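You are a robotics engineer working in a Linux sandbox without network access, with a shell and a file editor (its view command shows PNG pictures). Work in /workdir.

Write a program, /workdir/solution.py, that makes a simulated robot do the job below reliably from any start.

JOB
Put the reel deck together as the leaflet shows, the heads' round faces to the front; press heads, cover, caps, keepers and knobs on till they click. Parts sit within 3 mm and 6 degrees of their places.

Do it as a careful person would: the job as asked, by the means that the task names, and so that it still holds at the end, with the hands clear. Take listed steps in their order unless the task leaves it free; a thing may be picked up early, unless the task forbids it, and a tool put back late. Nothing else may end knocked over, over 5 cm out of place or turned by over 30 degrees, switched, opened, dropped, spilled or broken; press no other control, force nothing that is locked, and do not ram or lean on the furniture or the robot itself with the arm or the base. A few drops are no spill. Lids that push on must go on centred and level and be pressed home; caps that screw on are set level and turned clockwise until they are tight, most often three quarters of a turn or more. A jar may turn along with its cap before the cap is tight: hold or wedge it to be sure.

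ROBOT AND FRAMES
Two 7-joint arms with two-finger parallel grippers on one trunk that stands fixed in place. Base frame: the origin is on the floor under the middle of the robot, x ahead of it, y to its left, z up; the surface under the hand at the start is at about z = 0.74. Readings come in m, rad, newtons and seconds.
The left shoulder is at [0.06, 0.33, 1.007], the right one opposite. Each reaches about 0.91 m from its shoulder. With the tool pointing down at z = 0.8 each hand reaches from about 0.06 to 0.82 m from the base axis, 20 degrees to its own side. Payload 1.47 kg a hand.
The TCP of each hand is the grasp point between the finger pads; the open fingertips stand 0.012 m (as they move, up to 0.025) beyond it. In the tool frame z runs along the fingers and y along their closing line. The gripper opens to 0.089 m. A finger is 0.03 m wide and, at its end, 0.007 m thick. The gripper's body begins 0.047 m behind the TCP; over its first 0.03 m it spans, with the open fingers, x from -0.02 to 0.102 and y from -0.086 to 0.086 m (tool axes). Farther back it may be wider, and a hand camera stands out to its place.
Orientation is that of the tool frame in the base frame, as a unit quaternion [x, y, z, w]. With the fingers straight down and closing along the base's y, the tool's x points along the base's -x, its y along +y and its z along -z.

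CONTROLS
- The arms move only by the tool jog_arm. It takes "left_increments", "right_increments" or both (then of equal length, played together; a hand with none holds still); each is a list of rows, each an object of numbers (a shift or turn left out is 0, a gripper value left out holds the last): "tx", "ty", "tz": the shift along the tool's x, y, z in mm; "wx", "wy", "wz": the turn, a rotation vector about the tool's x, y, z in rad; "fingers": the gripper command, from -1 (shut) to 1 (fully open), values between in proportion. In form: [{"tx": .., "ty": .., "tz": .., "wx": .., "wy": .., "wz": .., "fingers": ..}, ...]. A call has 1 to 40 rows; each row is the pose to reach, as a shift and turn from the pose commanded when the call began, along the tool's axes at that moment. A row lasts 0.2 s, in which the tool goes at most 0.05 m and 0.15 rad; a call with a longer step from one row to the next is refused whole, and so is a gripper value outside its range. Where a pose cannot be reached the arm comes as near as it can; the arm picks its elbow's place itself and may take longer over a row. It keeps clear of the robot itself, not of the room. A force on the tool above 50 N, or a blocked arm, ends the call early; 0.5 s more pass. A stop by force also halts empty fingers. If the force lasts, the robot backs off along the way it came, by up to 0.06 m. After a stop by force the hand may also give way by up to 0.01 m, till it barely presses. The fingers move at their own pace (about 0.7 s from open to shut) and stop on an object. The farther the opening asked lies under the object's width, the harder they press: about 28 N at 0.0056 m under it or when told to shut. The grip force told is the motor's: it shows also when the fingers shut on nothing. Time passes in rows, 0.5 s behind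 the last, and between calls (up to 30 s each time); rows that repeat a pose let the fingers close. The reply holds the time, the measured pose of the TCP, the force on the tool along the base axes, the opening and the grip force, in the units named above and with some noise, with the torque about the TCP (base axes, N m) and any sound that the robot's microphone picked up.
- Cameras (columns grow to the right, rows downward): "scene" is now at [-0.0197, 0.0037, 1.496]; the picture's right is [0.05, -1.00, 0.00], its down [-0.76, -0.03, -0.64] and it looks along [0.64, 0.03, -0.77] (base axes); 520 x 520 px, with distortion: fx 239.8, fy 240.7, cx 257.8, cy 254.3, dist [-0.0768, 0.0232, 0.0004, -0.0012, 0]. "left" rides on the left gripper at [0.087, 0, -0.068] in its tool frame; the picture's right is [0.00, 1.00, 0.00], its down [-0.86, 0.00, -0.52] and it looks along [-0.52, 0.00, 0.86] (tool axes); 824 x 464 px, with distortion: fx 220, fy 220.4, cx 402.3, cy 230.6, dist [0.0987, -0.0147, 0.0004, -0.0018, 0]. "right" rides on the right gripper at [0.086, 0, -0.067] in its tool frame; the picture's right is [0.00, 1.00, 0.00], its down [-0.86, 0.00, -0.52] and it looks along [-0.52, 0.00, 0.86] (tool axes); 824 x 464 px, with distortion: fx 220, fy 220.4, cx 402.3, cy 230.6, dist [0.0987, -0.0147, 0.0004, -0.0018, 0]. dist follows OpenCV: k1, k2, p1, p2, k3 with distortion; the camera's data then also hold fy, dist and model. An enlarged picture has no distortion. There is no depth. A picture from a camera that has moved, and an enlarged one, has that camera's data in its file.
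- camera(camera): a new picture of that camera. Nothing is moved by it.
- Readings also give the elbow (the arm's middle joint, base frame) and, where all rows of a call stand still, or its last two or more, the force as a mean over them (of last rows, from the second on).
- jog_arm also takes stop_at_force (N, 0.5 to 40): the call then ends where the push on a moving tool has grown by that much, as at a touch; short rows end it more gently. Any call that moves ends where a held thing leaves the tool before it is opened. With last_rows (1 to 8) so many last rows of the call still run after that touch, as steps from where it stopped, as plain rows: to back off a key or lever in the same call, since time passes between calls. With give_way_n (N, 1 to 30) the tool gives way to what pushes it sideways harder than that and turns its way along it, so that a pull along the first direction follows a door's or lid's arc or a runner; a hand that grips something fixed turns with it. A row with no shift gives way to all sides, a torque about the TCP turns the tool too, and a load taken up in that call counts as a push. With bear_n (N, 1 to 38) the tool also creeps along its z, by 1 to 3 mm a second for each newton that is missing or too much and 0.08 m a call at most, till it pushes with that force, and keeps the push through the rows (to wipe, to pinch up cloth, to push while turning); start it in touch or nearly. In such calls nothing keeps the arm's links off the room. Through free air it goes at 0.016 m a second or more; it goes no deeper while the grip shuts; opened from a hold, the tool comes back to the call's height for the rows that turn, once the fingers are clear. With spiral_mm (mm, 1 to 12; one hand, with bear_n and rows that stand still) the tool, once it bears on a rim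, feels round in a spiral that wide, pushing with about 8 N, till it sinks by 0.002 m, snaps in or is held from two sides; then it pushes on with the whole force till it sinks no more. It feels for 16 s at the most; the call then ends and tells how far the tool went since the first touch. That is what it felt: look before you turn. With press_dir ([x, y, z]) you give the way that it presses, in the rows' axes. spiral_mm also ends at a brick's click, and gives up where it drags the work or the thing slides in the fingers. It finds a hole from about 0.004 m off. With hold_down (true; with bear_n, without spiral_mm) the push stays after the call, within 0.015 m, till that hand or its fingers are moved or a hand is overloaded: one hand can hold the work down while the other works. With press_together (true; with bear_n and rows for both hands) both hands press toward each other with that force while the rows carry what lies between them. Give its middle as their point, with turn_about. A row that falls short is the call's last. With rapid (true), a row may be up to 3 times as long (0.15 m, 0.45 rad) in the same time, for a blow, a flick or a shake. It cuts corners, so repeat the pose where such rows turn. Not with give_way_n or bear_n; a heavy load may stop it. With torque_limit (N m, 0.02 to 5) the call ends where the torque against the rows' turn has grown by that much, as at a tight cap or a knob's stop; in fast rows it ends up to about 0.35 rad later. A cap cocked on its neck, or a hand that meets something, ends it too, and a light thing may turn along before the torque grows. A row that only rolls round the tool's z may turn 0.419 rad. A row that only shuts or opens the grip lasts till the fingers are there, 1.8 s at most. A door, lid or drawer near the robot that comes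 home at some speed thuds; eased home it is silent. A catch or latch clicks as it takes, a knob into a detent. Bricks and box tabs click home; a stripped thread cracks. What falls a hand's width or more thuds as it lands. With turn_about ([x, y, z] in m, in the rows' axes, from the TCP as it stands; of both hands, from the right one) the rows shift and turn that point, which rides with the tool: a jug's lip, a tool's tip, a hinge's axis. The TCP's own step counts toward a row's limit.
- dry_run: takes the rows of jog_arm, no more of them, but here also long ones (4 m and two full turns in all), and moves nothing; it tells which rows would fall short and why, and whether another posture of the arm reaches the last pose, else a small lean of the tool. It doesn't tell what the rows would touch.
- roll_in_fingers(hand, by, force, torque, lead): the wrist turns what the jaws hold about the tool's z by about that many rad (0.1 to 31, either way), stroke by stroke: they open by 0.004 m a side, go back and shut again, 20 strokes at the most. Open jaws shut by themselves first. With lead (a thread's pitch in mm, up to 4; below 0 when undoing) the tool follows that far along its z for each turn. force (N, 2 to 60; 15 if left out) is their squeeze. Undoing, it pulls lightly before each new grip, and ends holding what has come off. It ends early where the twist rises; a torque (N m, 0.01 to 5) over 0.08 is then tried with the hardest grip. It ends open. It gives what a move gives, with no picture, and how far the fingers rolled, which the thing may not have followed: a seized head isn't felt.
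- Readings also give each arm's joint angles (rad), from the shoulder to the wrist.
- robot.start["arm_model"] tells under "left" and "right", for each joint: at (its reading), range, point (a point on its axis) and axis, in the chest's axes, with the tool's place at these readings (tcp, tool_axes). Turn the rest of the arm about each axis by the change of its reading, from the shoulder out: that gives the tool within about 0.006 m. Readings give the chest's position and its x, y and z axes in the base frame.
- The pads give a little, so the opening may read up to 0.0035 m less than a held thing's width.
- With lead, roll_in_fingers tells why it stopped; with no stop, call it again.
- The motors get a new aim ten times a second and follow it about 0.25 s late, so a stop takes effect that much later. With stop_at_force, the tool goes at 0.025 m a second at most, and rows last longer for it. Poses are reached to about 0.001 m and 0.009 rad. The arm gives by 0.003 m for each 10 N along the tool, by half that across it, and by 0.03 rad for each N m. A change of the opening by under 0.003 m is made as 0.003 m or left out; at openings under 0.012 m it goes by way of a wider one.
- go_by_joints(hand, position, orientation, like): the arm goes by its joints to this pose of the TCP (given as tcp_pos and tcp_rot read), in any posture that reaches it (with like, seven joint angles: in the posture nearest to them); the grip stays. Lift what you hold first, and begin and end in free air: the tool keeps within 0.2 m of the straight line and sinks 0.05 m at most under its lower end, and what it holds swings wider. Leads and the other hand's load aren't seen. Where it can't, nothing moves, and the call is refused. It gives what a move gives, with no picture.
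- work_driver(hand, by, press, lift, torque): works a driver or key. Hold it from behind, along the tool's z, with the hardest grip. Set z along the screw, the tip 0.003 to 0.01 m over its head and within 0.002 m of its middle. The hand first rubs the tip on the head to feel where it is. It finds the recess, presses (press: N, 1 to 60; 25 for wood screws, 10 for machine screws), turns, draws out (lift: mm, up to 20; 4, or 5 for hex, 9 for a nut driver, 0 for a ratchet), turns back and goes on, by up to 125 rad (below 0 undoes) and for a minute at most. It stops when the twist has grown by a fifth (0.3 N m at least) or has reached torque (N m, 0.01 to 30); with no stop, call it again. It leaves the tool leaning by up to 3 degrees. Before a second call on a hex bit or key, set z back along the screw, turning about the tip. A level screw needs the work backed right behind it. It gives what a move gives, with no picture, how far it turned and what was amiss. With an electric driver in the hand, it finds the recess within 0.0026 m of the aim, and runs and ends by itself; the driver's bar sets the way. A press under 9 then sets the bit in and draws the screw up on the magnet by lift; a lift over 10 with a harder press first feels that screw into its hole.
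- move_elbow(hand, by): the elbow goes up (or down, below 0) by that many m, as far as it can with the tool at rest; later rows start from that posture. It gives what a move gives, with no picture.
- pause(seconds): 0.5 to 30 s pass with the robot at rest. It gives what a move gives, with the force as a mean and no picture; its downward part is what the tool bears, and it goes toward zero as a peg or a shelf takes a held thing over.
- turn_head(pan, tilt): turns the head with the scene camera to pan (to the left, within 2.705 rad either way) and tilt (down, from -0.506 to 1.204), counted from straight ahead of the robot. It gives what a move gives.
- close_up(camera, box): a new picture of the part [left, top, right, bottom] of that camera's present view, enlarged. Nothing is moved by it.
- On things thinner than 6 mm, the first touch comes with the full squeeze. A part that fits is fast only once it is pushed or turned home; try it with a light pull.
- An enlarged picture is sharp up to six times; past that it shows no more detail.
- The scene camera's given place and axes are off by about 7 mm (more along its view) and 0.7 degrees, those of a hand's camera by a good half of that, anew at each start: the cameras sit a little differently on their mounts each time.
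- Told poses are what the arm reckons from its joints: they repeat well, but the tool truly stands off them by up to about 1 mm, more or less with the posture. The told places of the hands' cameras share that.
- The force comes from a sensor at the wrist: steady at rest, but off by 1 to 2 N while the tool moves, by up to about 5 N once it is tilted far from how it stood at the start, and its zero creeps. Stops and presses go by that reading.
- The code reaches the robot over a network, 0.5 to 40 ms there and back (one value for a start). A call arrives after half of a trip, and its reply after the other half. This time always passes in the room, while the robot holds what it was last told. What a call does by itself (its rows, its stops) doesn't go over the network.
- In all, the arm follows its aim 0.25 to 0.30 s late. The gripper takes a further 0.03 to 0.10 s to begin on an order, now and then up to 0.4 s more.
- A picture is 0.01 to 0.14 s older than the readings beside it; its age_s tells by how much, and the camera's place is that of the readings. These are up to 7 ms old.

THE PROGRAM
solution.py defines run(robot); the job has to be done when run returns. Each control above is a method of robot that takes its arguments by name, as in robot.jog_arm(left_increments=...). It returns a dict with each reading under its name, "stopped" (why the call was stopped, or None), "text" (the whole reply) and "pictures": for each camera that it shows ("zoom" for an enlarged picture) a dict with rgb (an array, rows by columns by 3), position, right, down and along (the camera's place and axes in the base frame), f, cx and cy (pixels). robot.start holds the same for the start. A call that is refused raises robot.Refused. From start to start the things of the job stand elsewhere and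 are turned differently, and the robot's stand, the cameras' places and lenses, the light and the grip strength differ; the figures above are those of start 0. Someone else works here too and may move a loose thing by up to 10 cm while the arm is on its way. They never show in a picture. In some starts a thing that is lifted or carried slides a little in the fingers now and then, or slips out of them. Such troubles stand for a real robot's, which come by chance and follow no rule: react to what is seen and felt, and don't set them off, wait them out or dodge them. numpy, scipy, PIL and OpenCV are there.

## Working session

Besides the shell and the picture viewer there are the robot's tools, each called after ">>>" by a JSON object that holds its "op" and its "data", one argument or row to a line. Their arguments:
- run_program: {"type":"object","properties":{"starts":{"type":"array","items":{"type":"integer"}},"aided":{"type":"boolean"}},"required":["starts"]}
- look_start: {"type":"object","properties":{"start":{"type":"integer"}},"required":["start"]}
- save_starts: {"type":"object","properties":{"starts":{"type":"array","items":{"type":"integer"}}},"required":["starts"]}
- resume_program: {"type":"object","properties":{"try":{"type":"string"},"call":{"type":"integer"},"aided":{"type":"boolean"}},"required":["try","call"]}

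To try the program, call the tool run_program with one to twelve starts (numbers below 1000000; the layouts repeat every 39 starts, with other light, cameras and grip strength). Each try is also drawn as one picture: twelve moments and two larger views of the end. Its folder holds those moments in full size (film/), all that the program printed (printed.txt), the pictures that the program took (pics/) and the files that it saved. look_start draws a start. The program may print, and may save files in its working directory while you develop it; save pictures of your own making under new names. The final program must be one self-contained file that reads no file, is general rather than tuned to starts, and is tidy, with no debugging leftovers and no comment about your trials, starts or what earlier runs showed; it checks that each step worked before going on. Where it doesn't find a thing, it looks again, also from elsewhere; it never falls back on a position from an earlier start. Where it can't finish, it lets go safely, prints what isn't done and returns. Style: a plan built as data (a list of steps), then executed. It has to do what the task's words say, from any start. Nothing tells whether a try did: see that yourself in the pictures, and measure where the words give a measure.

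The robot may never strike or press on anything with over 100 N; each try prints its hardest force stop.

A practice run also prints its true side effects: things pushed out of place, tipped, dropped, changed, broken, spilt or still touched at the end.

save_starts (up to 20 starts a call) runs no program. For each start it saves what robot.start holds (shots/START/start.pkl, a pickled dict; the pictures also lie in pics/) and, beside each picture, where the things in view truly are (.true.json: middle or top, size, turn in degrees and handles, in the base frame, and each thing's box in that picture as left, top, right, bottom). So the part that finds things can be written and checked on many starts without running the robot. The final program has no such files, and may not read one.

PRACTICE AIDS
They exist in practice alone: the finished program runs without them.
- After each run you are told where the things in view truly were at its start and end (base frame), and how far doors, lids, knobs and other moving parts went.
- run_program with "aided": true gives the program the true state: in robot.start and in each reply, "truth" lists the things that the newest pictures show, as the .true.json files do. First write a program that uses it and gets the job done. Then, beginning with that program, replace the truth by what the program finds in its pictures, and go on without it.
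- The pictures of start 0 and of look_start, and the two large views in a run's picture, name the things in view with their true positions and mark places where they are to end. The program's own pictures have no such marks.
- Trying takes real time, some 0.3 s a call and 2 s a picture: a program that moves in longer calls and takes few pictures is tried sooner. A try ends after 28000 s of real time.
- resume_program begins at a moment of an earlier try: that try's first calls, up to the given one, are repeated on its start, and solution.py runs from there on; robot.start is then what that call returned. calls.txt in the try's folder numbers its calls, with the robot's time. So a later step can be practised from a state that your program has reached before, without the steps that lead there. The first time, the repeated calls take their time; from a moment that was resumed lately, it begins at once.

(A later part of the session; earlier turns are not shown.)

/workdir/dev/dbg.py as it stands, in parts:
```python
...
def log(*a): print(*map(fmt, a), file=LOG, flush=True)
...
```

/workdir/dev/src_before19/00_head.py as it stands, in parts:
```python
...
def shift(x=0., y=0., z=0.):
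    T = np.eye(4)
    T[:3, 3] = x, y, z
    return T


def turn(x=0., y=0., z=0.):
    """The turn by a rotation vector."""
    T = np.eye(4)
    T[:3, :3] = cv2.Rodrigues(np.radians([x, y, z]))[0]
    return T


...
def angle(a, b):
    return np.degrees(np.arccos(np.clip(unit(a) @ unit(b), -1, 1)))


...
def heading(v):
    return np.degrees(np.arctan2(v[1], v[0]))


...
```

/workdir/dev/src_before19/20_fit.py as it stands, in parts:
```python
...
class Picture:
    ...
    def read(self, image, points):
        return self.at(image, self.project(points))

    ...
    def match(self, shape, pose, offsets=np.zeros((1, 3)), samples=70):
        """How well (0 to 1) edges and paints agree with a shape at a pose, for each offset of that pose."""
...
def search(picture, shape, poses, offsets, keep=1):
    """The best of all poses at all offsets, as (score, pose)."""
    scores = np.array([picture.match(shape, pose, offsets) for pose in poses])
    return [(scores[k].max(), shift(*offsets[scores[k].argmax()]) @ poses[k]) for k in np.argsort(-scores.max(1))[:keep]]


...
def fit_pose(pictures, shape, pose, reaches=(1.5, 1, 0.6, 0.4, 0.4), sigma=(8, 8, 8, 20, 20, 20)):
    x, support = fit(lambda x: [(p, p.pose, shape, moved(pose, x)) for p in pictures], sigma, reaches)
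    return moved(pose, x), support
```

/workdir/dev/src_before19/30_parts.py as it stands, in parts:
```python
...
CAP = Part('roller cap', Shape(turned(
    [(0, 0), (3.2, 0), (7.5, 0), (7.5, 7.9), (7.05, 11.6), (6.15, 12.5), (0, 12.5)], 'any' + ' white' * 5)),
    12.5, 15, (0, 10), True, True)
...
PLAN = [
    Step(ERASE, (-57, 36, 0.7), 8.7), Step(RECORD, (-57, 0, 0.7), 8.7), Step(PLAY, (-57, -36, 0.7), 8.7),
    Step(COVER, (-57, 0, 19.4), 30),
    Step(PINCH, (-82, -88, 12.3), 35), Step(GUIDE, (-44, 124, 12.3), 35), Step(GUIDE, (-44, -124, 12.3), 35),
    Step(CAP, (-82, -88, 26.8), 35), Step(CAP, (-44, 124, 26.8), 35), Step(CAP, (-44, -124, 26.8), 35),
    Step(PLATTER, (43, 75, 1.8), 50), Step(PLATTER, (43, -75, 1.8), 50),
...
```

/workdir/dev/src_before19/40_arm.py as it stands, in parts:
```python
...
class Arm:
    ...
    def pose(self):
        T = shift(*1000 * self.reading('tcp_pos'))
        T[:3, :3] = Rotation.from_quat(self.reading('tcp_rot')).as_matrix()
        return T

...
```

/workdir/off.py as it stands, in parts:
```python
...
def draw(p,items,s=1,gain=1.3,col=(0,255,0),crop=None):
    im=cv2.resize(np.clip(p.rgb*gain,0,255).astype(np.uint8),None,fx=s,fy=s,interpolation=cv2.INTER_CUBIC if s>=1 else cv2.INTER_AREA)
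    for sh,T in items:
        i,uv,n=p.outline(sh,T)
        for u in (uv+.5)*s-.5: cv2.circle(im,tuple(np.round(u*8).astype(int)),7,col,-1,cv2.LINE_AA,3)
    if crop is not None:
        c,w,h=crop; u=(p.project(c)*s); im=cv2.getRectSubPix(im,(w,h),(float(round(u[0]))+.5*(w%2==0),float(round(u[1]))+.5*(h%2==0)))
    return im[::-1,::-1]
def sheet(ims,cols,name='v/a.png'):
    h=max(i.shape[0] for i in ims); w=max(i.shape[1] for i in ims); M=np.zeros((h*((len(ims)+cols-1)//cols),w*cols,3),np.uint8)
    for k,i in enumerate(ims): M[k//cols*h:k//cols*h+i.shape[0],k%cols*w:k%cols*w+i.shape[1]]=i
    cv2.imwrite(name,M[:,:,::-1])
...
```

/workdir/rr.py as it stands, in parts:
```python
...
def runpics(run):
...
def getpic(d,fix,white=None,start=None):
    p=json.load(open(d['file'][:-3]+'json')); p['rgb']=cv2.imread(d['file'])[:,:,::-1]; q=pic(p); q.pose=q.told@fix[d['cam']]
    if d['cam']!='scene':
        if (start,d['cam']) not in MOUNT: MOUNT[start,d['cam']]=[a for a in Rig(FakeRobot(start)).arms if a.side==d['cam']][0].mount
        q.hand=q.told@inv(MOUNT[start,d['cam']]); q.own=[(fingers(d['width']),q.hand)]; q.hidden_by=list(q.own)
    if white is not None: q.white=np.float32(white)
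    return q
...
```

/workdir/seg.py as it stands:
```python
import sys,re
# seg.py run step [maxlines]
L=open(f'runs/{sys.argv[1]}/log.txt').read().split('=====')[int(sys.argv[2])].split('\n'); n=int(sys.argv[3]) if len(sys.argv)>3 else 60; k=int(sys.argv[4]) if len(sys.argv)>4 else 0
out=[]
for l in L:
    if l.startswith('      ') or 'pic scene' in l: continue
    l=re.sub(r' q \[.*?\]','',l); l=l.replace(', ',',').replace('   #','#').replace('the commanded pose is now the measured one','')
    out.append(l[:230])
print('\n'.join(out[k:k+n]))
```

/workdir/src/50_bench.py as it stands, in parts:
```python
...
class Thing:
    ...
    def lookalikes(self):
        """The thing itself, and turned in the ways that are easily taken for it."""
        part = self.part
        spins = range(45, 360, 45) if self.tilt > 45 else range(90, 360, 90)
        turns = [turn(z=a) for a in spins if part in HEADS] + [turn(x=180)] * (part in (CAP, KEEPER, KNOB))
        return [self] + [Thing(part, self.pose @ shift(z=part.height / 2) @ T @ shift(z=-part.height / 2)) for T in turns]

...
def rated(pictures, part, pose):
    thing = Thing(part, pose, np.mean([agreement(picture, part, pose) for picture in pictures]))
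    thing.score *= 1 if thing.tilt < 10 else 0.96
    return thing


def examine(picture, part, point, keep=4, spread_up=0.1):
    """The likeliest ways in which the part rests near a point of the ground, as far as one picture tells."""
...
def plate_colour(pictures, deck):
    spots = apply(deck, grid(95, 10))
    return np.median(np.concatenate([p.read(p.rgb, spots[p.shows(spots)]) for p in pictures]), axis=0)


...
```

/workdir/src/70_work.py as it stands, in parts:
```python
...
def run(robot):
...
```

```bash
cd /workdir && python dig.py runs/019_start* | cut -c1-420
```

```text
## runs/019_start1
 S
erase hea: Pr[t0>t0] L.74/.75 f7.6 <snap> SP[-0.7,-2.6,0.1]
record he: Pr[t0>t0] L.66/.73 f9.0 <snap> SP[0.1,-1.9,0.9]
play head: Pr[t0>t0] L.75/.64 f8.8 <snap> SP[-0.3,-1.2,0.4]
head cove: Pr[t2>t0]stop Pr[t0>t0] L.83/.63 f10.4 SP[0.4,-2.5,-0.8] ps-1.20 <snap> pr-1.68
pinch rol: Pl[t0>t0] L.72/.59 f-0.6
guide rol: Pl[t0>t0] L.65/.56 f-0.4
guide rol: Pl[t0>t0] L.63/.54 f14.8 SP[0.1,-0.0,-0.5]
roller ca: Pl[t0>t0] L.36/.38 f1.0 <snap> ps-0.30
roller ca: Pl[t0>t0] L.58/.64 f1.1 <snap> ps-0.30
roller ca: Pl[t0>t0] L.49/.61 f-0.4 <snap> ps-2.00
reel plat: Pl[t-20>t-20] nocarry L.79/.63 f32.9 SP[-0.1,-0.2,-0.9]
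reel plat: Pr[t0>t0] L.71/.77 f0.5
full reel: Pl[t0>t0] L.73/.39 f17.5 pr0.28
empty ree: Pr[t0>t0] L.77 f0.2
reel keep: Pl[t0>t0] L.53/.60 f5.1 <snap> ps-0.30
reel keep: Pr[t0>t0] L.59/.80 f1.0 <snap> ps-0.21
black kno: Pl[t0>t0] L.72/.52 f1.1 <snap> ps-0.49
black kno: Pl[t19>t-10]stop !!the held thing left the tool; the commanded pose!! S Pl[t-16>t50]stop Pl[t0>t0] L.69/.47 f1.2 <snap> ps-0.38
## runs/019_start13
 S
erase hea: Pr[t-37>t50]stop Pr[t0>t0] L.75/.68 f7.8 <snap> SP[-0.6,-0.9,0.4]
record he: Pr[t0>t0]stop Pr[t-30>t59]stop Pr[t-29>t59]stop nocarry ref Pr[t0>t0] L.56/.72 f8.0 <snap> SP[-0.3,-2.5,0.3]
play head: Pr[t0>t0] L.65/.73 f7.6 <snap> SP[0.1,-1.0,-0.3]
head cove: Pr[t0>t0]stop Pr[t4>t0]stop Pr[t0>t0] L.83/.61 f9.6 SP[-0.4,-1.2,-0.7] ps-0.88 <snap> pr-0.97
pinch rol: Pl[t-7>t0]stop Pr[t0>t0] Pr[t0>t0] L.70/.63 f22.5 SP[-1.3,-2.1,-0.5]
guide rol: Pl[t4>t0]stop Pl[t0>t0] L.45/.59 f21.3 SP[-1.2,-0.4,0.1]
guide rol: Pr[t0>t0] L.68/.64 f-0.7
roller ca: Pr[t0>t0] L.58/.47 f6.6 <snap> SP[-0.8,-0.1,-0.2]
roller ca: Pl[t0>t0] L.56/.54 f0.9 <snap> ps-0.39
roller ca: Pl[t30>t29] L.55/.69 f2.3 <snap> ps0.80
reel plat: Pl[t30>t29] L.71 f47.0 SP[-1.4,-0.8,-0.2]
reel plat: Pr[t0>t0] L.72/.62 f47.5 SP[-1.4,-1.3,0.1]
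full reel: Pl[t10>t9] L.69/.64 f0.2
empty ree: Pr[t0>t0] L.75/.57 f35.2 SP[-0.3,-0.6,0.4]
reel keep: Pl[t10>t9] L.64/.58 f10.7 <snap> SP[-1.2,-1.0,-0.0]
reel keep: Pr[t59>t-9]stop nocarry ref Pr[t55>t-9]stop Pr[t0>t0] L.53/.56 f10.2 SP[-1.1,0.1,0.5] <snap> ps-0.60
black kno: Pl[t0>t0] L.56/.69 f10.7 <snap> SP[-1.2,-0.3,-0.4]
black kno: Pl[t-16>t10]stop Pr[t0>t0] L.70/.55 f11.4 <snap> SP[-1.2,-0.4,-0.3]
## runs/019_start15
 S
erase hea: Pr[t49>t-39]stop Pr[t0>t0] L.71/.78 f7.2 <snap> SP[0.7,-1.7,0.1]
record he: Pr[t0>t0] L.61/.74 f8.8 <snap> SP[0.9,-1.4,0.2]
play head: Pr[t0>t0] L.40 SLID/.65 f5.3 <snap> ps-1.39
head cove: Pr[t0>t0] L.71 SLID/.59 f11.3 SP[1.5,-2.2,-0.1] ps-0.45 <snap> pr-2.17
pinch rol: Pl[t-9>t-9] L.70/.58 f-0.2
guide rol: Pl[t0>t0] L.63/.61 f-0.3
guide rol: Pl[t-22>t10]stop Pr[t0>t0] L.62/.62 f18.0 SP[3.3,-0.3,-0.7]
roller ca: Pl[t9>t9] L.46/.61 f0.6 <snap> ps-0.59
roller ca: Pl[t0>t0] L.51/.57 f0.9 <snap> ps-0.31
roller ca: Pl[t20>t19] L.69/.63 f1.1 <snap> ps-0.29
reel plat: Pl[t20>t19] L.70/.69 f0.2
reel plat: Pr[t10>t9] L.72/.65 f44.6 SP[0.9,-0.5,-0.4]
full reel: Pl[t19>t19] L.73/.55 f25.7 SP[1.4,0.3,-0.5]
empty ree: Pr[t10>t9] !!the held thing left the tool; the commanded pose!! S Pr[t-9>t-9] L.78/.39 f-0.1
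reel keep: Pl[t-19>t-19] L.48/.61 f1.5 <snap> ps0.09
reel keep: Pr[t9>t9] L.67/.73 f1.0 <snap> ps-0.41
black kno: Pl[t0>t0] L.72/.60 f10.8 <snap> SP[-0.1,0.3,-0.4]
black kno: Pl[t-20>t-19] L.73/.51 f10.1 <snap> SP[-0.3,0.2,-0.6]
## runs/019_start20
 S
erase hea: Pr[t-28>t59]stop Pr[t59>t-29]stop Pr[t0>t0] L.75/.71 f7.6 <snap> SP[1.1,-0.2,1.0]
record he: Pr[t0>t0] L.60/.71 f6.9 <snap> SP[0.7,-0.1,0.3]
play head: Pr[t0>t0] L.68/.74 f7.5 <snap> SP[0.7,-0.5,0.2]
head cove: Pr[t0>t0]stop Pr[t0>t0] L.84/.58 f10.7 SP[-0.6,-1.3,-0.3] ps-0.70 <snap> pr-0.78
pinch rol: Pl[t0>t0] L.69/.59 f-0.3
guide rol: Pl[t0>t0] L.69/.62 f-0.1
guide rol: Pl[t9>t9] L.39/.64 f-0.1
roller ca: Pl[t0>t0] L.41/.66 f0.8 <snap> ps-0.60
roller ca: Pl[t0>t0] !!the roller cap is no longer held as it was!! S !!there is no way to take the roller cap to its pl!! S Pl[t-10>t60]stop Pl[t57>t-20]stop Pl[t-2>t59]stop !!the roller cap is not properly between the finge!! S Pl[t-10>t-10]stop Pl[t0>t0] !!the roller cap is not properly between the finge!! S !!there is no way to take the roller cap to its pl!! S !!there is no way to take the roller cap to its pl!!
roller ca: !!the roller cap is not where it was seen!! S !!there is no way to take the roller cap to its pl!! S !!there is no way to take the roller cap to its pl!! S !!the roller cap is not where it was seen!! S !!there is no way to take the roller cap to its pl!! S !!there is no way to take the roller cap to its pl!! S !!the roller cap is not where it was seen!! S !!there is no way to take the roller cap to its pl!
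```

```bash
cd /workdir && python seg.py 019_start20 9 150 | cut -c1-190
```

```text
 roller cap (-44,124,26.8) cpu 114
#299 484.5 jog l  [574.3,-93.6,893.1] F [0.2,0.0,-0.4] w21.1 
#300 487.2 go_ l  [553.9,393.8,894.1] F [0.1,-0.1,-0.4] w21.1 
#301 489.1 jog l  [553.6,394.9,848.6] F [0.0,0.3,0.1] w21.1 
#302 489.9 jog l  [553.6,394.8,848.6] F [0.0,0.3,-0.2] w21.1 
#303 pic left
guesses 0.87/0 0.87/1 0.74/179 0.70/179 0.60/89 0.60/90
#304 491.9 jog l  [565.0,439.8,855.6] F [0.1,0.1,-0.4] w21.1 
#305 492.6 jog l  [565.0,439.7,855.5] F [0.3,-0.3,-0.3] w21.1 
#306 pic left
study 0.88 0.80 [569.83,444.5,754.36] [-1.27,-2.98,-0.88] [] TRUE[-0.8,0.5,0.6] t0
plan left (569,444,775 y79 t0) -> (605,119,848 y-42 t0) hold [0.0,0.0,26.98] lift 0.00 True
#307 494.9 jog l  [570.7,444.3,805.4] F [0.2,-0.2,-0.1] w21.1 
#308 495.7 jog l  [570.6,444.4,805.4] F [0.2,-0.1,-0.2] w21.1 
#309 pic left
hover 0.73 0.70 [-0.1,0.04,-0.9] [0.0,0.0,0.43]
#310 496.7 jog l  [570.0,444.6,789.8] F [0.3,-0.1,-0.3] w21.1 
#311 498.5 jog l stop_a=5 [570.1,444.5,776.4] F [0.2,-0.2,-0.2] w21.1 
at grasp [0.37,-0.04,0.42]
#312 499.6 jog l  [570.1,444.5,776.6] F [0.3,-0.1,0.2] w14.7 
#313 500.6 jog l  [569.6,444.2,789.4] F [0.1,0.1,-0.3] w14.7 
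carry 19 [812.0,815.0,815.0,815.0,815.0,815.0,815.0,815.0,815.0,815.0,815.0,815.0,815.0,815.0,832.0,865.0,877.0,877.0,877.0] 0.00
#314 505.6 jog l  [605.9,117.2,877.4] F [0.3,0.1,-0.4] w0.0 
#315 506.4 jog l  [605.8,117.5,877.3] F [0.2,0.0,-0.2] w0.0 
#316 pic left
SETBACK the roller cap is no longer held as it was
#317 507.8 jog l  [605.8,117.5,877.3] F [0.1,0.0,-0.2] w32.8 
#318 508.9 jog l  [605.7,117.8,901.1] F [0.3,-0.1,-0.3] w32.8 
#319 510.9 go_ l  [299.8,550.2,1050.2] F [0.2,-0.2,-0.3] w32.8 
survey [654.34,-2.61,795.0,0.0,0.0,2.42] 
#330 524.0 go_ l  [549.9,120.3,893.0] F [-0.1,-0.1,-0.3] w32.8 
#331 524.8 jog l  [550.3,120.6,893.2] F [0.3,0.0,-0.3] w32.8 
#332 pic left
on pin 0.11 [0.0,-0.0,5.0]
#333 525.9 jog l  [491.0,135.5,895.9] F [0.3,0.1,-0.4] w20.8 
#334 526.7 jog l  [491.4,135.4,896.0] F [0.2,0.0,-0.2] w20.8 
#335 pic left
guesses 0.58/88 0.57/88 0.54/90 0.54/89 0.54/91 0.49/89
#336 528.9 jog l  [543.1,132.7,902.9] F [0.5,-0.2,-0.2] w20.8 
#337 529.6 jog l  [542.9,132.9,902.7] F [0.3,-0.2,-0.3] w20.8 
#338 pic left
study 0.52 89.27 [550.83,131.08,795.86] [4.38,-1.11,-7.06] [] TRUE[82.2,-119.1,6.1] t86
SETBACK there is no way to take the roller cap to its place
#339 540.9 go_ l  [300.5,550.2,1050.2] F [0.4,0.0,-0.4] w20.8 
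survey [654.34,-2.61,795.0,0.0,0.0,2.42] 
#350 552.9 jog l  [300.5,550.2,1050.1] F [0.6,0.0,-0.2] w20.8 
#351 555.5 go_ l  [615.2,485.8,839.8] F [0.3,-0.1,0.1] w20.8 
#352 557.0 jog l  [615.2,485.8,839.8] F [0.2,-0.1,0.2] w20.8 
#353 pic left
guesses 0.90/179 0.90/179 0.70/155 0.70/155 0.62/4 0.61/1
#354 558.8 jog l  [661.5,482.7,847.5] F [0.3,0.0,0.6] w20.8 
#355 559.6 jog l  [662.2,482.7,846.9] F [0.4,0.1,0.0] w20.8 
#356 pic left
study 0.85 177.51 [668.29,479.86,746.12] [-2.4,-2.65,-0.14] [] TRUE[-0.3,0.1,-0.1] t180
plan left (678,486,769 y31 t-10) -> (554,288,776 y29 t60) hold [-11.96,-0.0,-16.74] lift 0.00 False
#357 566.0 jog l  [678.8,486.3,798.3] F [0.5,0.3,0.5] w20.8 
#358 566.8 jog l  [678.1,485.8,797.9] F [0.2,0.1,0.0] w20.8 
#359 pic left
hover 0.65 177.91 [0.09,0.09,0.21] [-0.0,-0.0,-0.82]
#360 567.8 jog l  [678.9,486.1,782.7] F [0.4,0.0,-0.1] w20.8 
#361 569.6 jog l stop_a=5 [678.2,486.5,769.0] F [0.5,-0.1,-0.3] w20.8 
at grasp [-0.42,0.37,-0.24]
#362 570.5 jog l  [678.2,486.5,768.9] F [0.6,-0.2,-0.1] w14.7 
#363 571.5 jog l  [678.4,486.4,782.3] F [0.5,0.2,-0.2] w14.7 
carry 21 [811.0,812.0,812.0,813.0,813.0,813.0,814.0,814.0,814.0,814.0,814.0,814.0,814.0,814.0,814.0,813.0,813.0,813.0,812.0,811.0,810.0] 0.92
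#364 574.5 jog l  [616.8,388.0,813.6] F [0.4,0.4,0.0] w14.7 
#365 577.2 jog l  [554.6,287.9,795.2] F [0.2,0.7,0.3] w14.7 
#366 581.4 jog l stop_a=4 [555.1,288.1,776.2] F [0.3,0.6,1.6] w14.7 stopped in row 18 (left hand): the force on the tool changed by as much as was asked; the commanded pose now lies on the r
set down [0.05,-0.3,-0.08]
#367 582.9 jog l  [555.1,288.1,776.2] F [0.3,0.6,0.7] w32.8 
#368 584.1 jog l  [554.7,288.3,800.1] F [0.2,0.6,0.3] w32.8 
#369 585.6 jog l  [555.0,288.5,860.5] F [0.1,0.3,0.6] w20.8 
#370 588.3 go_ l  [520.5,272.1,860.8] F [0.4,0.2,0.0] w20.8 
#371 589.3 jog l  [521.0,271.9,851.1] F [0.1,0.2,0.2] w20.8 
#372 590.0 jog l  [520.9,271.8,851.2] F [0.3,0.4,0.2] w20.8 
#373 pic left
guesses 0.75/91 0.75/91 0.74/90 0.74/90 0.73/89 0.73/89
#374 591.9 jog l  [557.5,296.1,855.8] F [0.6,0.2,0.0] w20.8 
#375 592.6 jog l  [557.3,296.2,855.6] F [0.5,0.0,-0.1] w20.8 
#376 pic left
study 0.76 97.09 [565.0,296.17,757.52] [-5.03,-0.57,0.15] [] TRUE[0.0,0.8,-1.5] t86
plan left (551,288,777 y30 t57) -> (584,291,777 y0 t-20) hold [22.19,0.0,19.0] lift 1.71 False
#377 598.5 jog l  [557.3,296.2,855.6] F [0.5,0.0,-0.2] w20.8 
#378 601.4 go_ l  [551.1,288.1,839.0] F [0.3,0.6,0.5] w20.8 
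#379 602.4 jog l  [551.6,288.2,809.4] F [0.3,0.9,0.4] w20.8 
#380 603.1 jog l  [551.6,288.2,809.5] F [0.4,0.7,0.4] w20.8 
#381 pic left
hover 0.78 82.54 [0.15,0.14,-1.17] [-19.32,-11.99,178.1]
plan left (574,301,778 y30 t-2) -> (466,9,767 y-30 t59) hold [-19.74,0.0,19.65] lift 0.00 False
#382 608.3 jog l  [551.7,288.1,838.5] F [0.3,0.6,0.0] w20.8 
#383 611.0 go_ l  [575.0,301.4,838.9] F [0.7,0.1,-0.1] w20.8 
#384 612.0 jog l  [574.3,301.7,808.7] F [0.6,-0.1,0.1] w20.8 
#385 612.8 jog l  [574.3,301.7,808.9] F [0.6,0.0,0.0] w20.8 
#386 pic left
hover 0.74 84.74 [-0.22,-0.07,-1.44] [-1.15,1.88,-0.53]
#387 613.8 jog l  [574.5,301.6,792.6] F [0.6,0.0,0.0] w20.8 
#388 615.8 jog l stop_a=5 [574.6,301.8,777.6] F [0.5,0.0,0.0] w20.8 
at grasp [-0.34,-0.16,-0.33]
#389 616.9 jog l  [574.6,301.8,777.7] F [0.5,0.0,-0.1] w0.0 
#390 618.1 jog l  [574.6,301.8,777.7] F [0.5,0.1,-0.2] w8.0 
#391 619.3 jog l  [575.0,301.6,802.7] F [0.6,0.3,-0.2] w8.0 
SETBACK the roller cap is not properly between the fingers
#392 620.3 jog l  [575.1,301.9,816.9] F [0.5,-0.1,-0.4] w8.0 
#393 622.4 go_ l  [299.2,550.0,1050.2] F [0.5,0.2,0.0] w8.0 
survey [654.34,-2.61,795.0,0.0,0.0,2.42] 
#404 634.6 jog l  [299.7,549.6,1050.1] F [0.7,0.2,0.0] w20.8 
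#405 637.1 go_ l  [549.3,243.9,851.5] F [0.5,-0.1,0.2] w20.8 
#406 637.9 jog l  [549.2,244.0,851.4] F [0.4,0.1,0.0] w20.8 
#407 pic left
guesses 0.79/91 0.79/91 0.78/89 0.78/89 0.71/91 0.71/91
#408 639.6 jog l  [595.7,254.5,857.0] F [0.4,-0.1,0.0] w20.8 
#409 640.4 jog l  [595.6,255.0,856.6] F [0.5,0.0,-0.2] w20.8 
#410 pic left
study 0.77 90.32 [602.66,254.08,754.98] [-0.76,-1.33,-3.08] [] TRUE[0.3,-0.1,1.0] t90
plan left (605,253,778 y-20 t-10) -> (570,296,778 y-120 t-10) hold [-21.65,0.0,8.82] lift 0.00 False
#411 646.6 jog l  [605.6,253.1,808.8] F [0.8,0.1,-0.1] w20.8 
#412 647.3 jog l  [605.4,253.1,809.0] F [0.6,0.3,-0.2] w20.8 
#413 pic left
hover 0.80 90.83 [0.51,0.17,-0.55] [0.8,0.25,-0.51]
#414 648.5 jog l  [605.8,252.5,794.1] F [0.4,0.1,-0.3] w20.8 
#415 650.5 jog l stop_a=5 [606.0,252.7,778.0] F [0.8,0.1,0.0] w20.8 
at grasp [0.22,-0.31,-0.13]
#416 651.4 jog l  [605.9,252.7,778.0] F [0.7,0.1,-0.2] w14.7 
#417 652.4 jog l  [605.6,252.5,794.8] F [0.7,0.3,-0.3] w14.7 
carry 16 [810.0,810.0,810.0,810.0,810.0,810.0,810.0,810.0,810.0,810.0,810.0,810.0,810.0,810.0,810.0,810.0] 0.05
#418 656.4 jog l  [570.4,296.2,796.8] F [0.7,0.0,0.2] w14.7 
#419 660.6 jog l stop_a=4 [570.3,296.0,777.5] F [0.6,0.1,0.3] w14.7 stopped in row 18 (left hand): the force on the tool changed by as much as was asked; the commanded pose now lies on the r
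set down [0.17,-0.07,-0.52]
#420 662.0 jog l  [570.3,296.0,777.5] F [0.5,0.0,0.1] w32.8 
#421 663.1 jog l  [569.7,296.1,801.4] F [0.4,0.0,-0.5] w32.8 
#422 664.9 jog l  [601.6,344.4,849.3] F [0.9,0.0,-0.3] w20.8 
#423 665.7 jog l  [601.7,344.2,849.4] F [0.8,-0.3,-0.2] w20.8 
#424 pic left
guesses 0.77/89 0.76/90 0.74/0 0.74/0 0.72/89 0.72/89
#425 667.6 jog l  [578.1,302.6,857.3] F [0.4,0.3,-0.1] w20.8 
#426 668.4 jog l  [578.2,302.1,857.3] F [0.7,0.3,-0.2] w20.8 
#427 pic left
study 0.77 2.33 [572.22,298.87,757.25] [0.48,0.49,1.27] [] TRUE[-0.2,-0.9,-1.2] t90
plan left (572,298,775 y86 t0) -> (605,119,848 y-117 t0) hold [0.0,0.0,26.98] lift 0.00 True
#428 670.5 jog l  [578.2,302.1,857.3] F [0.6,0.2,-0.2] w20.8 
#429 674.9 go_ l  [572.3,299.0,819.2] F [0.7,0.0,-0.2] w20.8 
#430 675.9 jog l  [571.9,299.2,804.2] F [0.6,0.0,-0.2] w20.8 
#431 676.6 jog l  [572.0,299.2,804.4] F [0.6,0.0,0.0] w20.8 
#432 pic left
hover 0.63 2.45 [0.08,0.08,1.59] [-0.0,0.0,0.69]
#433 677.7 jog l  [572.4,299.1,789.8] F [0.6,-0.1,-0.2] w20.8 
#434 679.5 jog l stop_a=5 [572.4,299.2,775.9] F [0.7,0.3,-0.1] w20.8 
at grasp [0.1,0.26,-0.08]
#435 680.4 jog l  [572.4,299.2,775.9] F [0.7,0.3,-0.1] w17.6 
#436 681.6 jog l  [572.4,299.2,775.9] F [0.8,0.2,0.0] w24.3 
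```

```bash
cd /workdir && python dig.py runs/019_start20 | tail -2 | cut -c380-1200; grep -n "roller cap 0" runs/019_start20/log.txt | tail -24; python seg.py 019_start20 10 400 | grep -E "guesses|study|SETB" | cut -c1-150; python pp.py 019_start20 9,10 guesses 0.45
```

```text
no way to take the roller cap to its pl!! S Pl[t-9>t59]stop nocarry ref ref Pl[t-9>t-10] L.61/.57 f8.1 <snap> SP[-1.3,0.1,-0.3]
 no way to take the roller cap to its pl!!
56:      roller cap 0.89 t1 [526. 280. 755.] 
62:      roller cap 0.79 t3 [571. 447. 755.] 
66:      roller cap 0.69 t179 [670. 482. 746.] 
496:      roller cap 0.69 t178 [671. 483. 746.] 
497:      roller cap 0.53 t86 [546. 132. 803.]
531:      roller cap 0.70 t178 [671. 483. 746.] 
532:      roller cap 0.53 t86 [546. 132. 803.]
608:      roller cap 0.79 t31 [603. 255. 758.] 
612:      roller cap 0.54 t86 [546. 132. 803.]
681:      roller cap 0.62 t29 [572. 302. 758.] 
682:      roller cap 0.52 t86 [546. 132. 803.]
713:      roller cap 0.62 t28 [572. 302. 758.] 
714:      roller cap 0.52 t88 [547. 133. 803.]
745:      roller cap 0.62 t28 [572. 302. 758.] 
746:      roller cap 0.53 t86 [546. 132. 803.]
848:      roller cap 0.45 t94 [ 863. -232.  747.]
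879:      roller cap 0.46 t94 [ 863. -232.  747.]
910:      roller cap 0.46 t94 [ 863. -232.  747.]
941:      roller cap 0.50 t88 [ 919. -241.  748.]
976:      roller cap 0.45 t88 [ 919. -241.  748.]
1011:      roller cap 0.44 t87 [736. 141. 803.]
1042:      roller cap 0.48 t88 [ 917. -241.  748.]
guesses 0.58/89 0.57/89 0.55/91 0.54/91 0.50/88 0.47/91
study 0.47 91.99 [550.44,130.81,796.64] [4.03,-1.46,-6.24] [] TRUE[54.6,-13.8,31.4] t0
SETBACK the roller cap is not where it was seen
guesses 0.52/87 0.50/88 0.50/91 0.47/87 0.47/93 0.46/87
study 0.57 81.12 [859.77,-226.15,747.41] [-3.42,5.38,0.42] [] TRUE[-283.8,130.1,80.6] t0
SETBACK there is no way to take the roller cap to its place
guesses 0.58/80 0.56/82 0.50/86 0.50/91 0.48/91 0.47/89
study 0.50 91.30 [858.66,-226.05,747.03] [-4.47,5.48,0.02] [] TRUE[-282.7,130.0,81.0] t0
SETBACK there is no way to take the roller cap to its place
guesses 0.54/83 0.52/84 0.51/87 0.49/91 0.46/91 0.46/87
study 0.49 91.02 [858.61,-226.14,747.79] [-4.51,5.49,0.76] [] TRUE[-282.6,130.1,80.2] t0
SETBACK the roller cap is not where it was seen
guesses 0.46/86 0.46/89
guesses 0.51/85 0.51/86 0.51/86 0.51/90 0.50/90 0.49/88
study 0.56 81.55 [859.52,-226.06,748.12] [-59.62,15.19,0.43] [] TRUE[-283.5,130.1,79.9] t0
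SETBACK there is no way to take the roller cap to its place
guesses 0.49/85 0.49/90
guesses 0.54/85 0.54/85 0.52/87 0.52/87 0.51/91 0.51/91
study 0.50 91.16 [858.68,-226.39,747.44] [-60.47,14.87,-0.22] [] TRUE[-282.7,130.4,80.6] t0
SETBACK there is no way to take the roller cap to its place
guesses 0.55/86 0.53/91 0.46/88
study 0.47 89.64 [747.07,140.24,795.86] [10.81,-0.29,-6.96] [] TRUE[-142.1,-23.2,32.1] t0
SETBACK the roller cap is not where it was seen
guesses 0.47/90
guesses 0.54/85 0.54/85 0.52/85 0.50/87 0.49/90 0.48/88
study 0.56 81.18 [859.47,-225.98,747.89] [-57.31,14.87,0.23] [] TRUE[-283.5,130.0,80.1] t0
SETBACK there is no way to take the roller cap to its place
0 339_zoom.png; 1 373_zoom.png; 2 392_zoom.png; 3 413_zoom.png; 4 448_zoom.png; 5 466_zoom.png; 6 496_zoom.png; 7 515_zoom.png; 8 533_zoom.png; 9 562_zoom.png; 10 586_zoom.png; 11 605_zoom.png; 12 623_zoom.png; 13 642_zoom.png; 14 660_zoom.png; 15 663_zoom.png; 16 682_zoom.png; 17 685_zoom.png; 18 703_zoom.png; 19 722_zoom.png; 20 725_zoom.png; 
```

View /workdir/v/a.png

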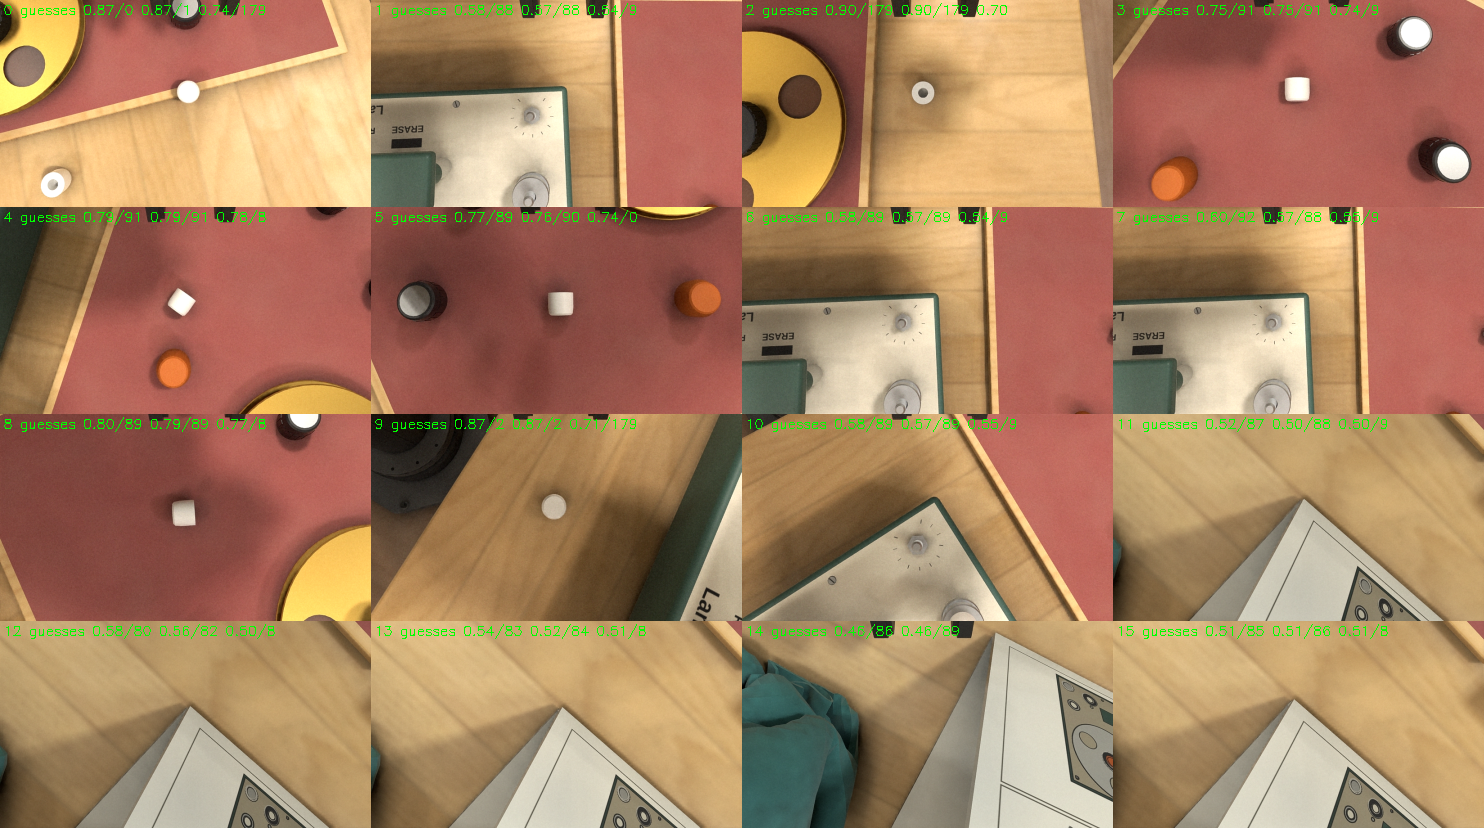

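```bash
cd /workdir && ls runs/019_start20/film | tail -5; python - <<'EOF'
import re,glob,numpy as np,collections
S=collections.defaultdict(list)
for f in glob.glob('runs/01[789]_start*/log.txt'):
    part=None
    for l in open(f):
        if l.startswith('====='): part=' '.join(l.split()[1:3])
        m=re.match(r'study ([\d.]+) ([\d.]+) .*?(TRUE(\[.*?\]) t(\S+))?$',l.strip())
        if m:
            ok=True if not m[3] else np.linalg.norm(eval(m[4]))<6
            S[part,ok].append(float(m[1]))
for k in sorted(S): print(k,len(S[k]),sorted(S[k])[:8] if k[1] else sorted(S[k])[::-1][:8])
EOF
```

```text
07_421s.png
08_583s.png
09_729s.png
10_955s.png
11_1028s.png
('black knob', np.True_) 23 [0.7, 0.7, 0.71, 0.72, 0.72, 0.73, 0.74, 0.76]
('empty reel', np.True_) 11 [0.73, 0.73, 0.74, 0.74, 0.74, 0.74, 0.75, 0.76]
('erase head', np.True_) 35 [0.72, 0.75, 0.76, 0.76, 0.76, 0.76, 0.76, 0.76]
('full reel', np.True_) 8 [0.72, 0.73, 0.73, 0.75, 0.75, 0.76, 0.76, 0.76]
('guide roller', np.True_) 21 [0.73, 0.83, 0.84, 0.85, 0.87, 0.87, 0.88, 0.91]
('head cover', True) 19 [0.65, 0.67, 0.73, 0.73, 0.75, 0.76, 0.76, 0.79]
('pinch roller', np.False_) 3 [0.36, 0.33, 0.3]
('pinch roller', np.True_) 11 [0.81, 0.84, 0.87, 0.87, 0.87, 0.87, 0.88, 0.89]
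('play head', True) 10 [0.91, 0.91, 0.92, 0.92, 0.92, 0.92, 0.92, 0.92]
('record head', True) 20 [0.67, 0.69, 0.71, 0.73, 0.74, 0.74, 0.76, 0.76]
('reel keeper', np.True_) 18 [0.77, 0.79, 0.79, 0.81, 0.81, 0.82, 0.83, 0.83]
('reel platter', np.True_) 18 [0.85, 0.88, 0.91, 0.91, 0.91, 0.91, 0.91, 0.92]
('roller cap', np.False_) 11 [0.57, 0.56, 0.56, 0.54, 0.53, 0.52, 0.5, 0.5]
('roller cap', np.True_) 36 [0.74, 0.76, 0.77, 0.77, 0.78, 0.78, 0.79, 0.8]
```

View /workdir/runs/019_start20/film.png

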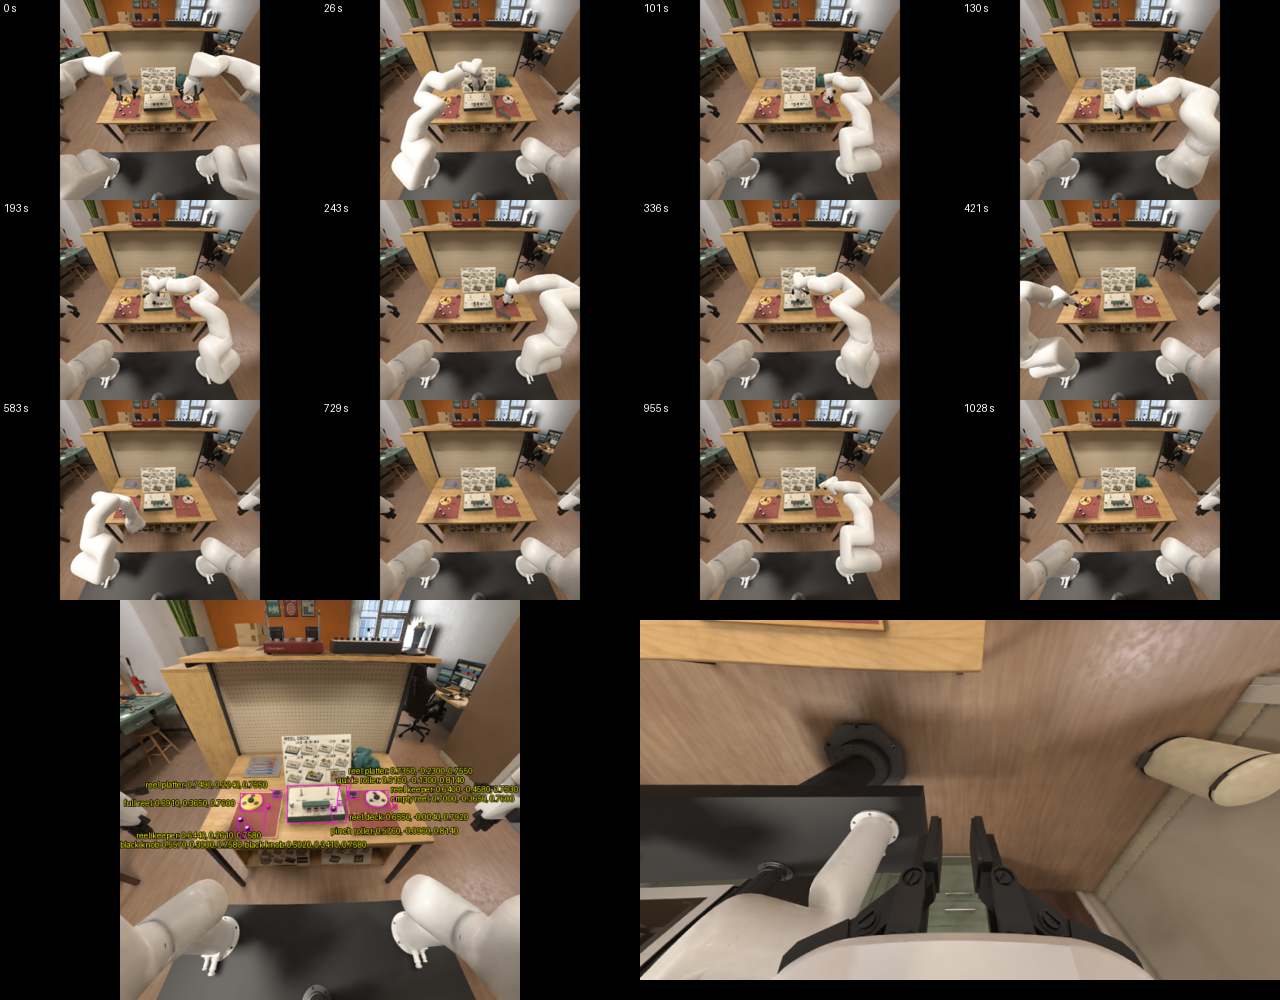

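```bash
cd /workdir && cat >> rr.py <<'EOF'
def turn_pose(v): return shift(*v[:3])@turn(*v[3:])
def hand_pics(run):
    st=int(run.split('start')[1]); P,fix,L=runpics(run)
    dl=[np.array(eval(l[5:])) for l in L if l.startswith('deck [')]
    D={s:turn_pose(x) for s,x in zip(('left','right'),dl)}
    cal=[getpic(d,fix,start=st%39) for d in P if d['step']==0 and d['cam']!='scene']
    W={'left':plate_colour(cal[:5],D['left']),'right':plate_colour(cal[5:10],D['right'])}
    return P,D,lambda d:getpic(d,fix,W[d['cam']],st%39)
EOF
cat > t25.py <<'EOF'
exec(open('rr.py').read())
P,D,get=hand_pics('019_start20'); ims=[]
for k,d in enumerate(P):
    if d['step']==9 and d['next'].startswith('study') and re.search(r't(86|90)$',d['next']) and float(d['next'].split()[1])>.7:
        mid=np.array(eval(re.search(r'\[.*?\]',d['next'])[0])); Q=[get(P[k-1]),get(d)]
        pt=np.r_[mid[:2],749]; G=examine(Q[0],CAP,pt,10,4); R=[]
        for g in G:
            for h in g.lookalikes():
                R.append(rated(Q,CAP,fit_pose(Q,CAP.shape,h.pose,(3,2,1.5,1,.6,.4,.4),(4,4,5,12,12,12))[0]))
        R.sort(key=lambda r:-r.score); print(d['next'][-30:],['%.2f/%d/%d'%(r.score,r.tilt,heading(r.pose[:,2])) for r in R[:20:2]])
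        b=[r for r in R if 70<r.tilt<110][0]
        for q in Q: ims+=[draw(q,[],3,1.2,crop=(b.middle,240,240)),draw(q,[(CAP.shape,b.pose)],3,1.2,crop=(b.middle,240,240))]
sheet(ims,4)
EOF
python t25.py
```

```text
5] [] TRUE[0.0, 0.8, -1.5] t86 ['0.79/2/144', '0.76/88/30', '0.76/88/29', '0.76/97/-149', '0.75/97/-150', '0.70/174/11', '0.67/90/-153', '0.63/87/-62', '0.58/26/-52', '0.55/151/-57']
8] [] TRUE[0.3, -0.1, 1.0] t90 ['0.77/89/-19', '0.75/89/158', '0.70/88/-31', '0.68/1/136', '0.67/85/-118', '0.66/26/78', '0.65/97/63', '0.65/156/-91', '0.62/177/-83', '0.61/91/-103']
 [] TRUE[-0.2, -0.9, -1.2] t90 ['0.77/1/-15', '0.75/90/-118', '0.74/89/60', '0.68/175/-72', '0.65/84/140', '0.64/93/-40', '0.62/96/-18', '0.60/91/160', '0.58/29/-39', '0.52/155/-179']
44] [] TRUE[0.3, 0.8, 0.2] t90 ['0.79/89/-112', '0.78/90/-116', '0.76/90/64', '0.72/2/-38', '0.66/29/-35', '0.63/87/148', '0.62/92/158', '0.60/176/29', '0.60/94/-17', '0.55/92/-16']
```

View /workdir/v/a.png

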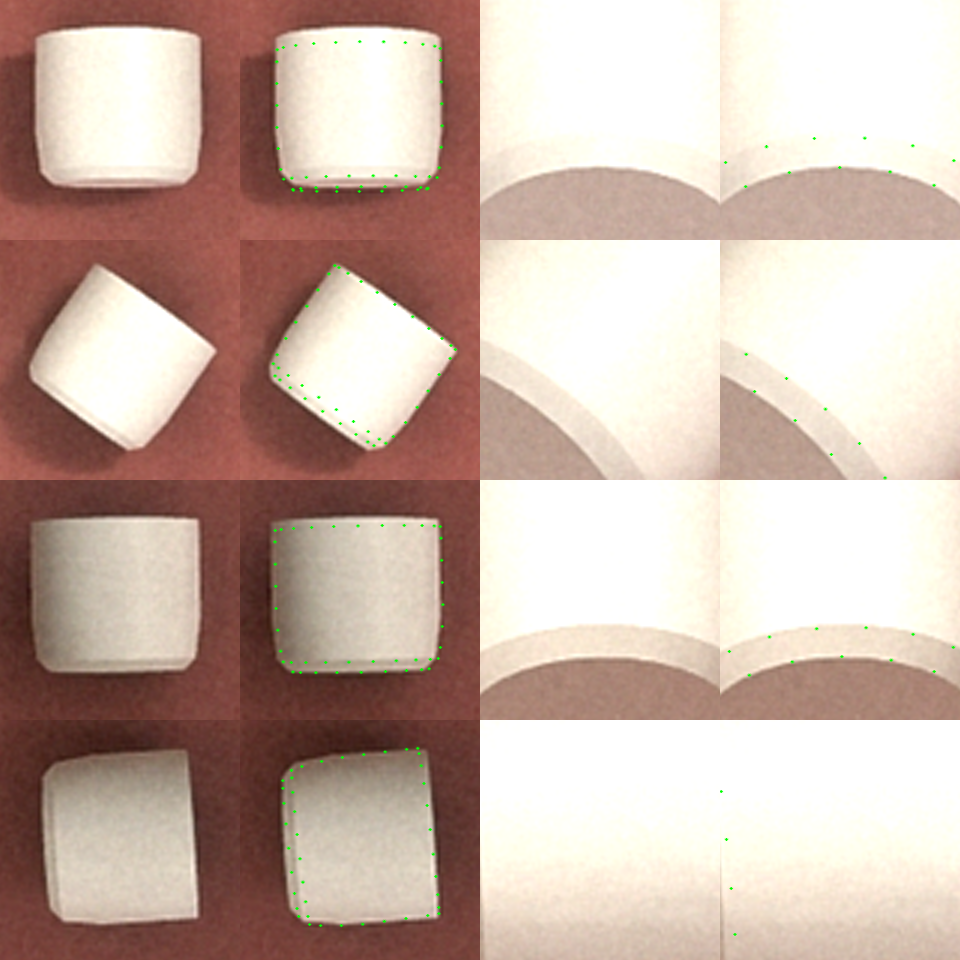

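```bash
cd /workdir && cat > t25.py <<'EOF'
exec(open('rr.py').read())
for run in sys.argv[1:]:
  P,D,get=hand_pics(run)
  for k,d in enumerate(P):
    if not d['next'].startswith('study'): continue
    part=PLAN[d['step']-1].part; m=re.search(r't(\d+)$',d['next'])
    if not m or not part.round or part.width>30 or float(d['next'].split()[1])<.6 or int(m[1])<5: continue
    mid=np.array(eval(re.search(r'\[.*?\]',d['next'])[0])); Q=[get(P[k-1]),get(d)]
    pt=np.r_[mid[:2],749 if mid[2]-part.height/2>745 else 740]; G=examine(Q[0],part,pt,6,4); R=[]
    for g in G:
        for h in g.lookalikes():
            T,s=fit_pose(Q,part.shape,h.pose,(3,2,1.5,1,.6,.4,.4),(4,4,5,12,12,12)); r=rated(Q,part,T); r.sup=s; R.append(r)
    R.sort(key=lambda r:-r.score); out=[]
    for r in R:
        if all(angle(r.pose[:3,2],o.pose[:3,2])>15 or abs(o.sup-r.sup)>.05 for o in out): out.append(r)
    print(run[-2:],part.name,m[0],*['%.2f,%.2f/%d/%d'%(r.score,r.sup,r.tilt,heading(r.pose[:,2])) for r in out[:5]],flush=True)
EOF
python t25.py 019_start20 019_start13 019_start15 & python t25.py 019_start1 018_start12 018_start2 > v/o2.txt; wait; cat v/o2.txt
```

```text
20 roller cap t180 0.85,0.70/177/70 0.65,0.37/4/-165 0.65,0.42/158/10 0.62,0.41/155/168 0.60,0.29/32/0
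20 roller cap t86 0.78,0.35/3/176 0.76,0.51/88/30 0.76,0.41/97/-149 0.71,0.37/173/16 0.67,0.35/90/-153
20 roller cap t90 0.77,0.48/89/-19 0.75,0.32/89/158 0.74,0.37/90/159 0.70,0.19/4/69 0.67,0.24/85/-118
20 roller cap t90 0.76,0.31/1/-27 0.75,0.50/90/-118 0.74,0.42/89/60 0.68,0.36/175/-72 0.65,0.21/84/140
20 roller cap t90 0.78,0.51/89/-116 0.76,0.43/90/64 0.72,0.24/2/-38 0.64,0.23/94/-33 0.63,0.29/87/148
13 reel keeper t180 0.86,0.74/179/81 0.82,0.60/174/-67 0.72,0.48/168/-113 0.67,0.31/4/-91 0.57,0.25/22/94
13 reel keeper t86 0.83,0.73/85/178 0.64,0.26/2/-112 0.62,0.30/95/-1 0.61,0.21/87/79 0.59,0.18/93/-94
13 black knob t27 0.80,0.63/26/88 0.70,0.37/28/67 0.64,0.33/4/55 0.62,0.44/147/-91 0.61,0.24/28/122
15 guide roller t33 0.73,0.58/32/-91 0.73,0.57/32/88 0.48,0.20/1/176 0.46,0.19/0/174
t1 black knob t30 0.81,0.61/29/82 0.60,0.53/145/-89 0.58,0.26/28/125 0.56,0.45/145/-108 0.51,0.21/1/-82
t1 black knob t86 0.70,0.58/86/-11 0.61,0.41/92/168 0.55,0.28/173/5 0.53,0.28/148/174 0.48,0.19/143/-89
12 black knob t86 0.70,0.59/85/84 0.59,0.32/89/-96 0.55,0.22/96/162 0.54,0.23/177/-18 0.50,0.17/152/-144
t2 black knob t180 0.73,0.67/178/30 0.60,0.38/164/-146 0.49,0.37/159/141 0.45,0.23/4/-29 0.42,0.20/147/-41
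t2 black knob t90 0.77,0.59/89/-150 0.63,0.32/81/31 0.62,0.34/178/128 0.55,0.32/92/118 0.53,0.22/2/-120
```

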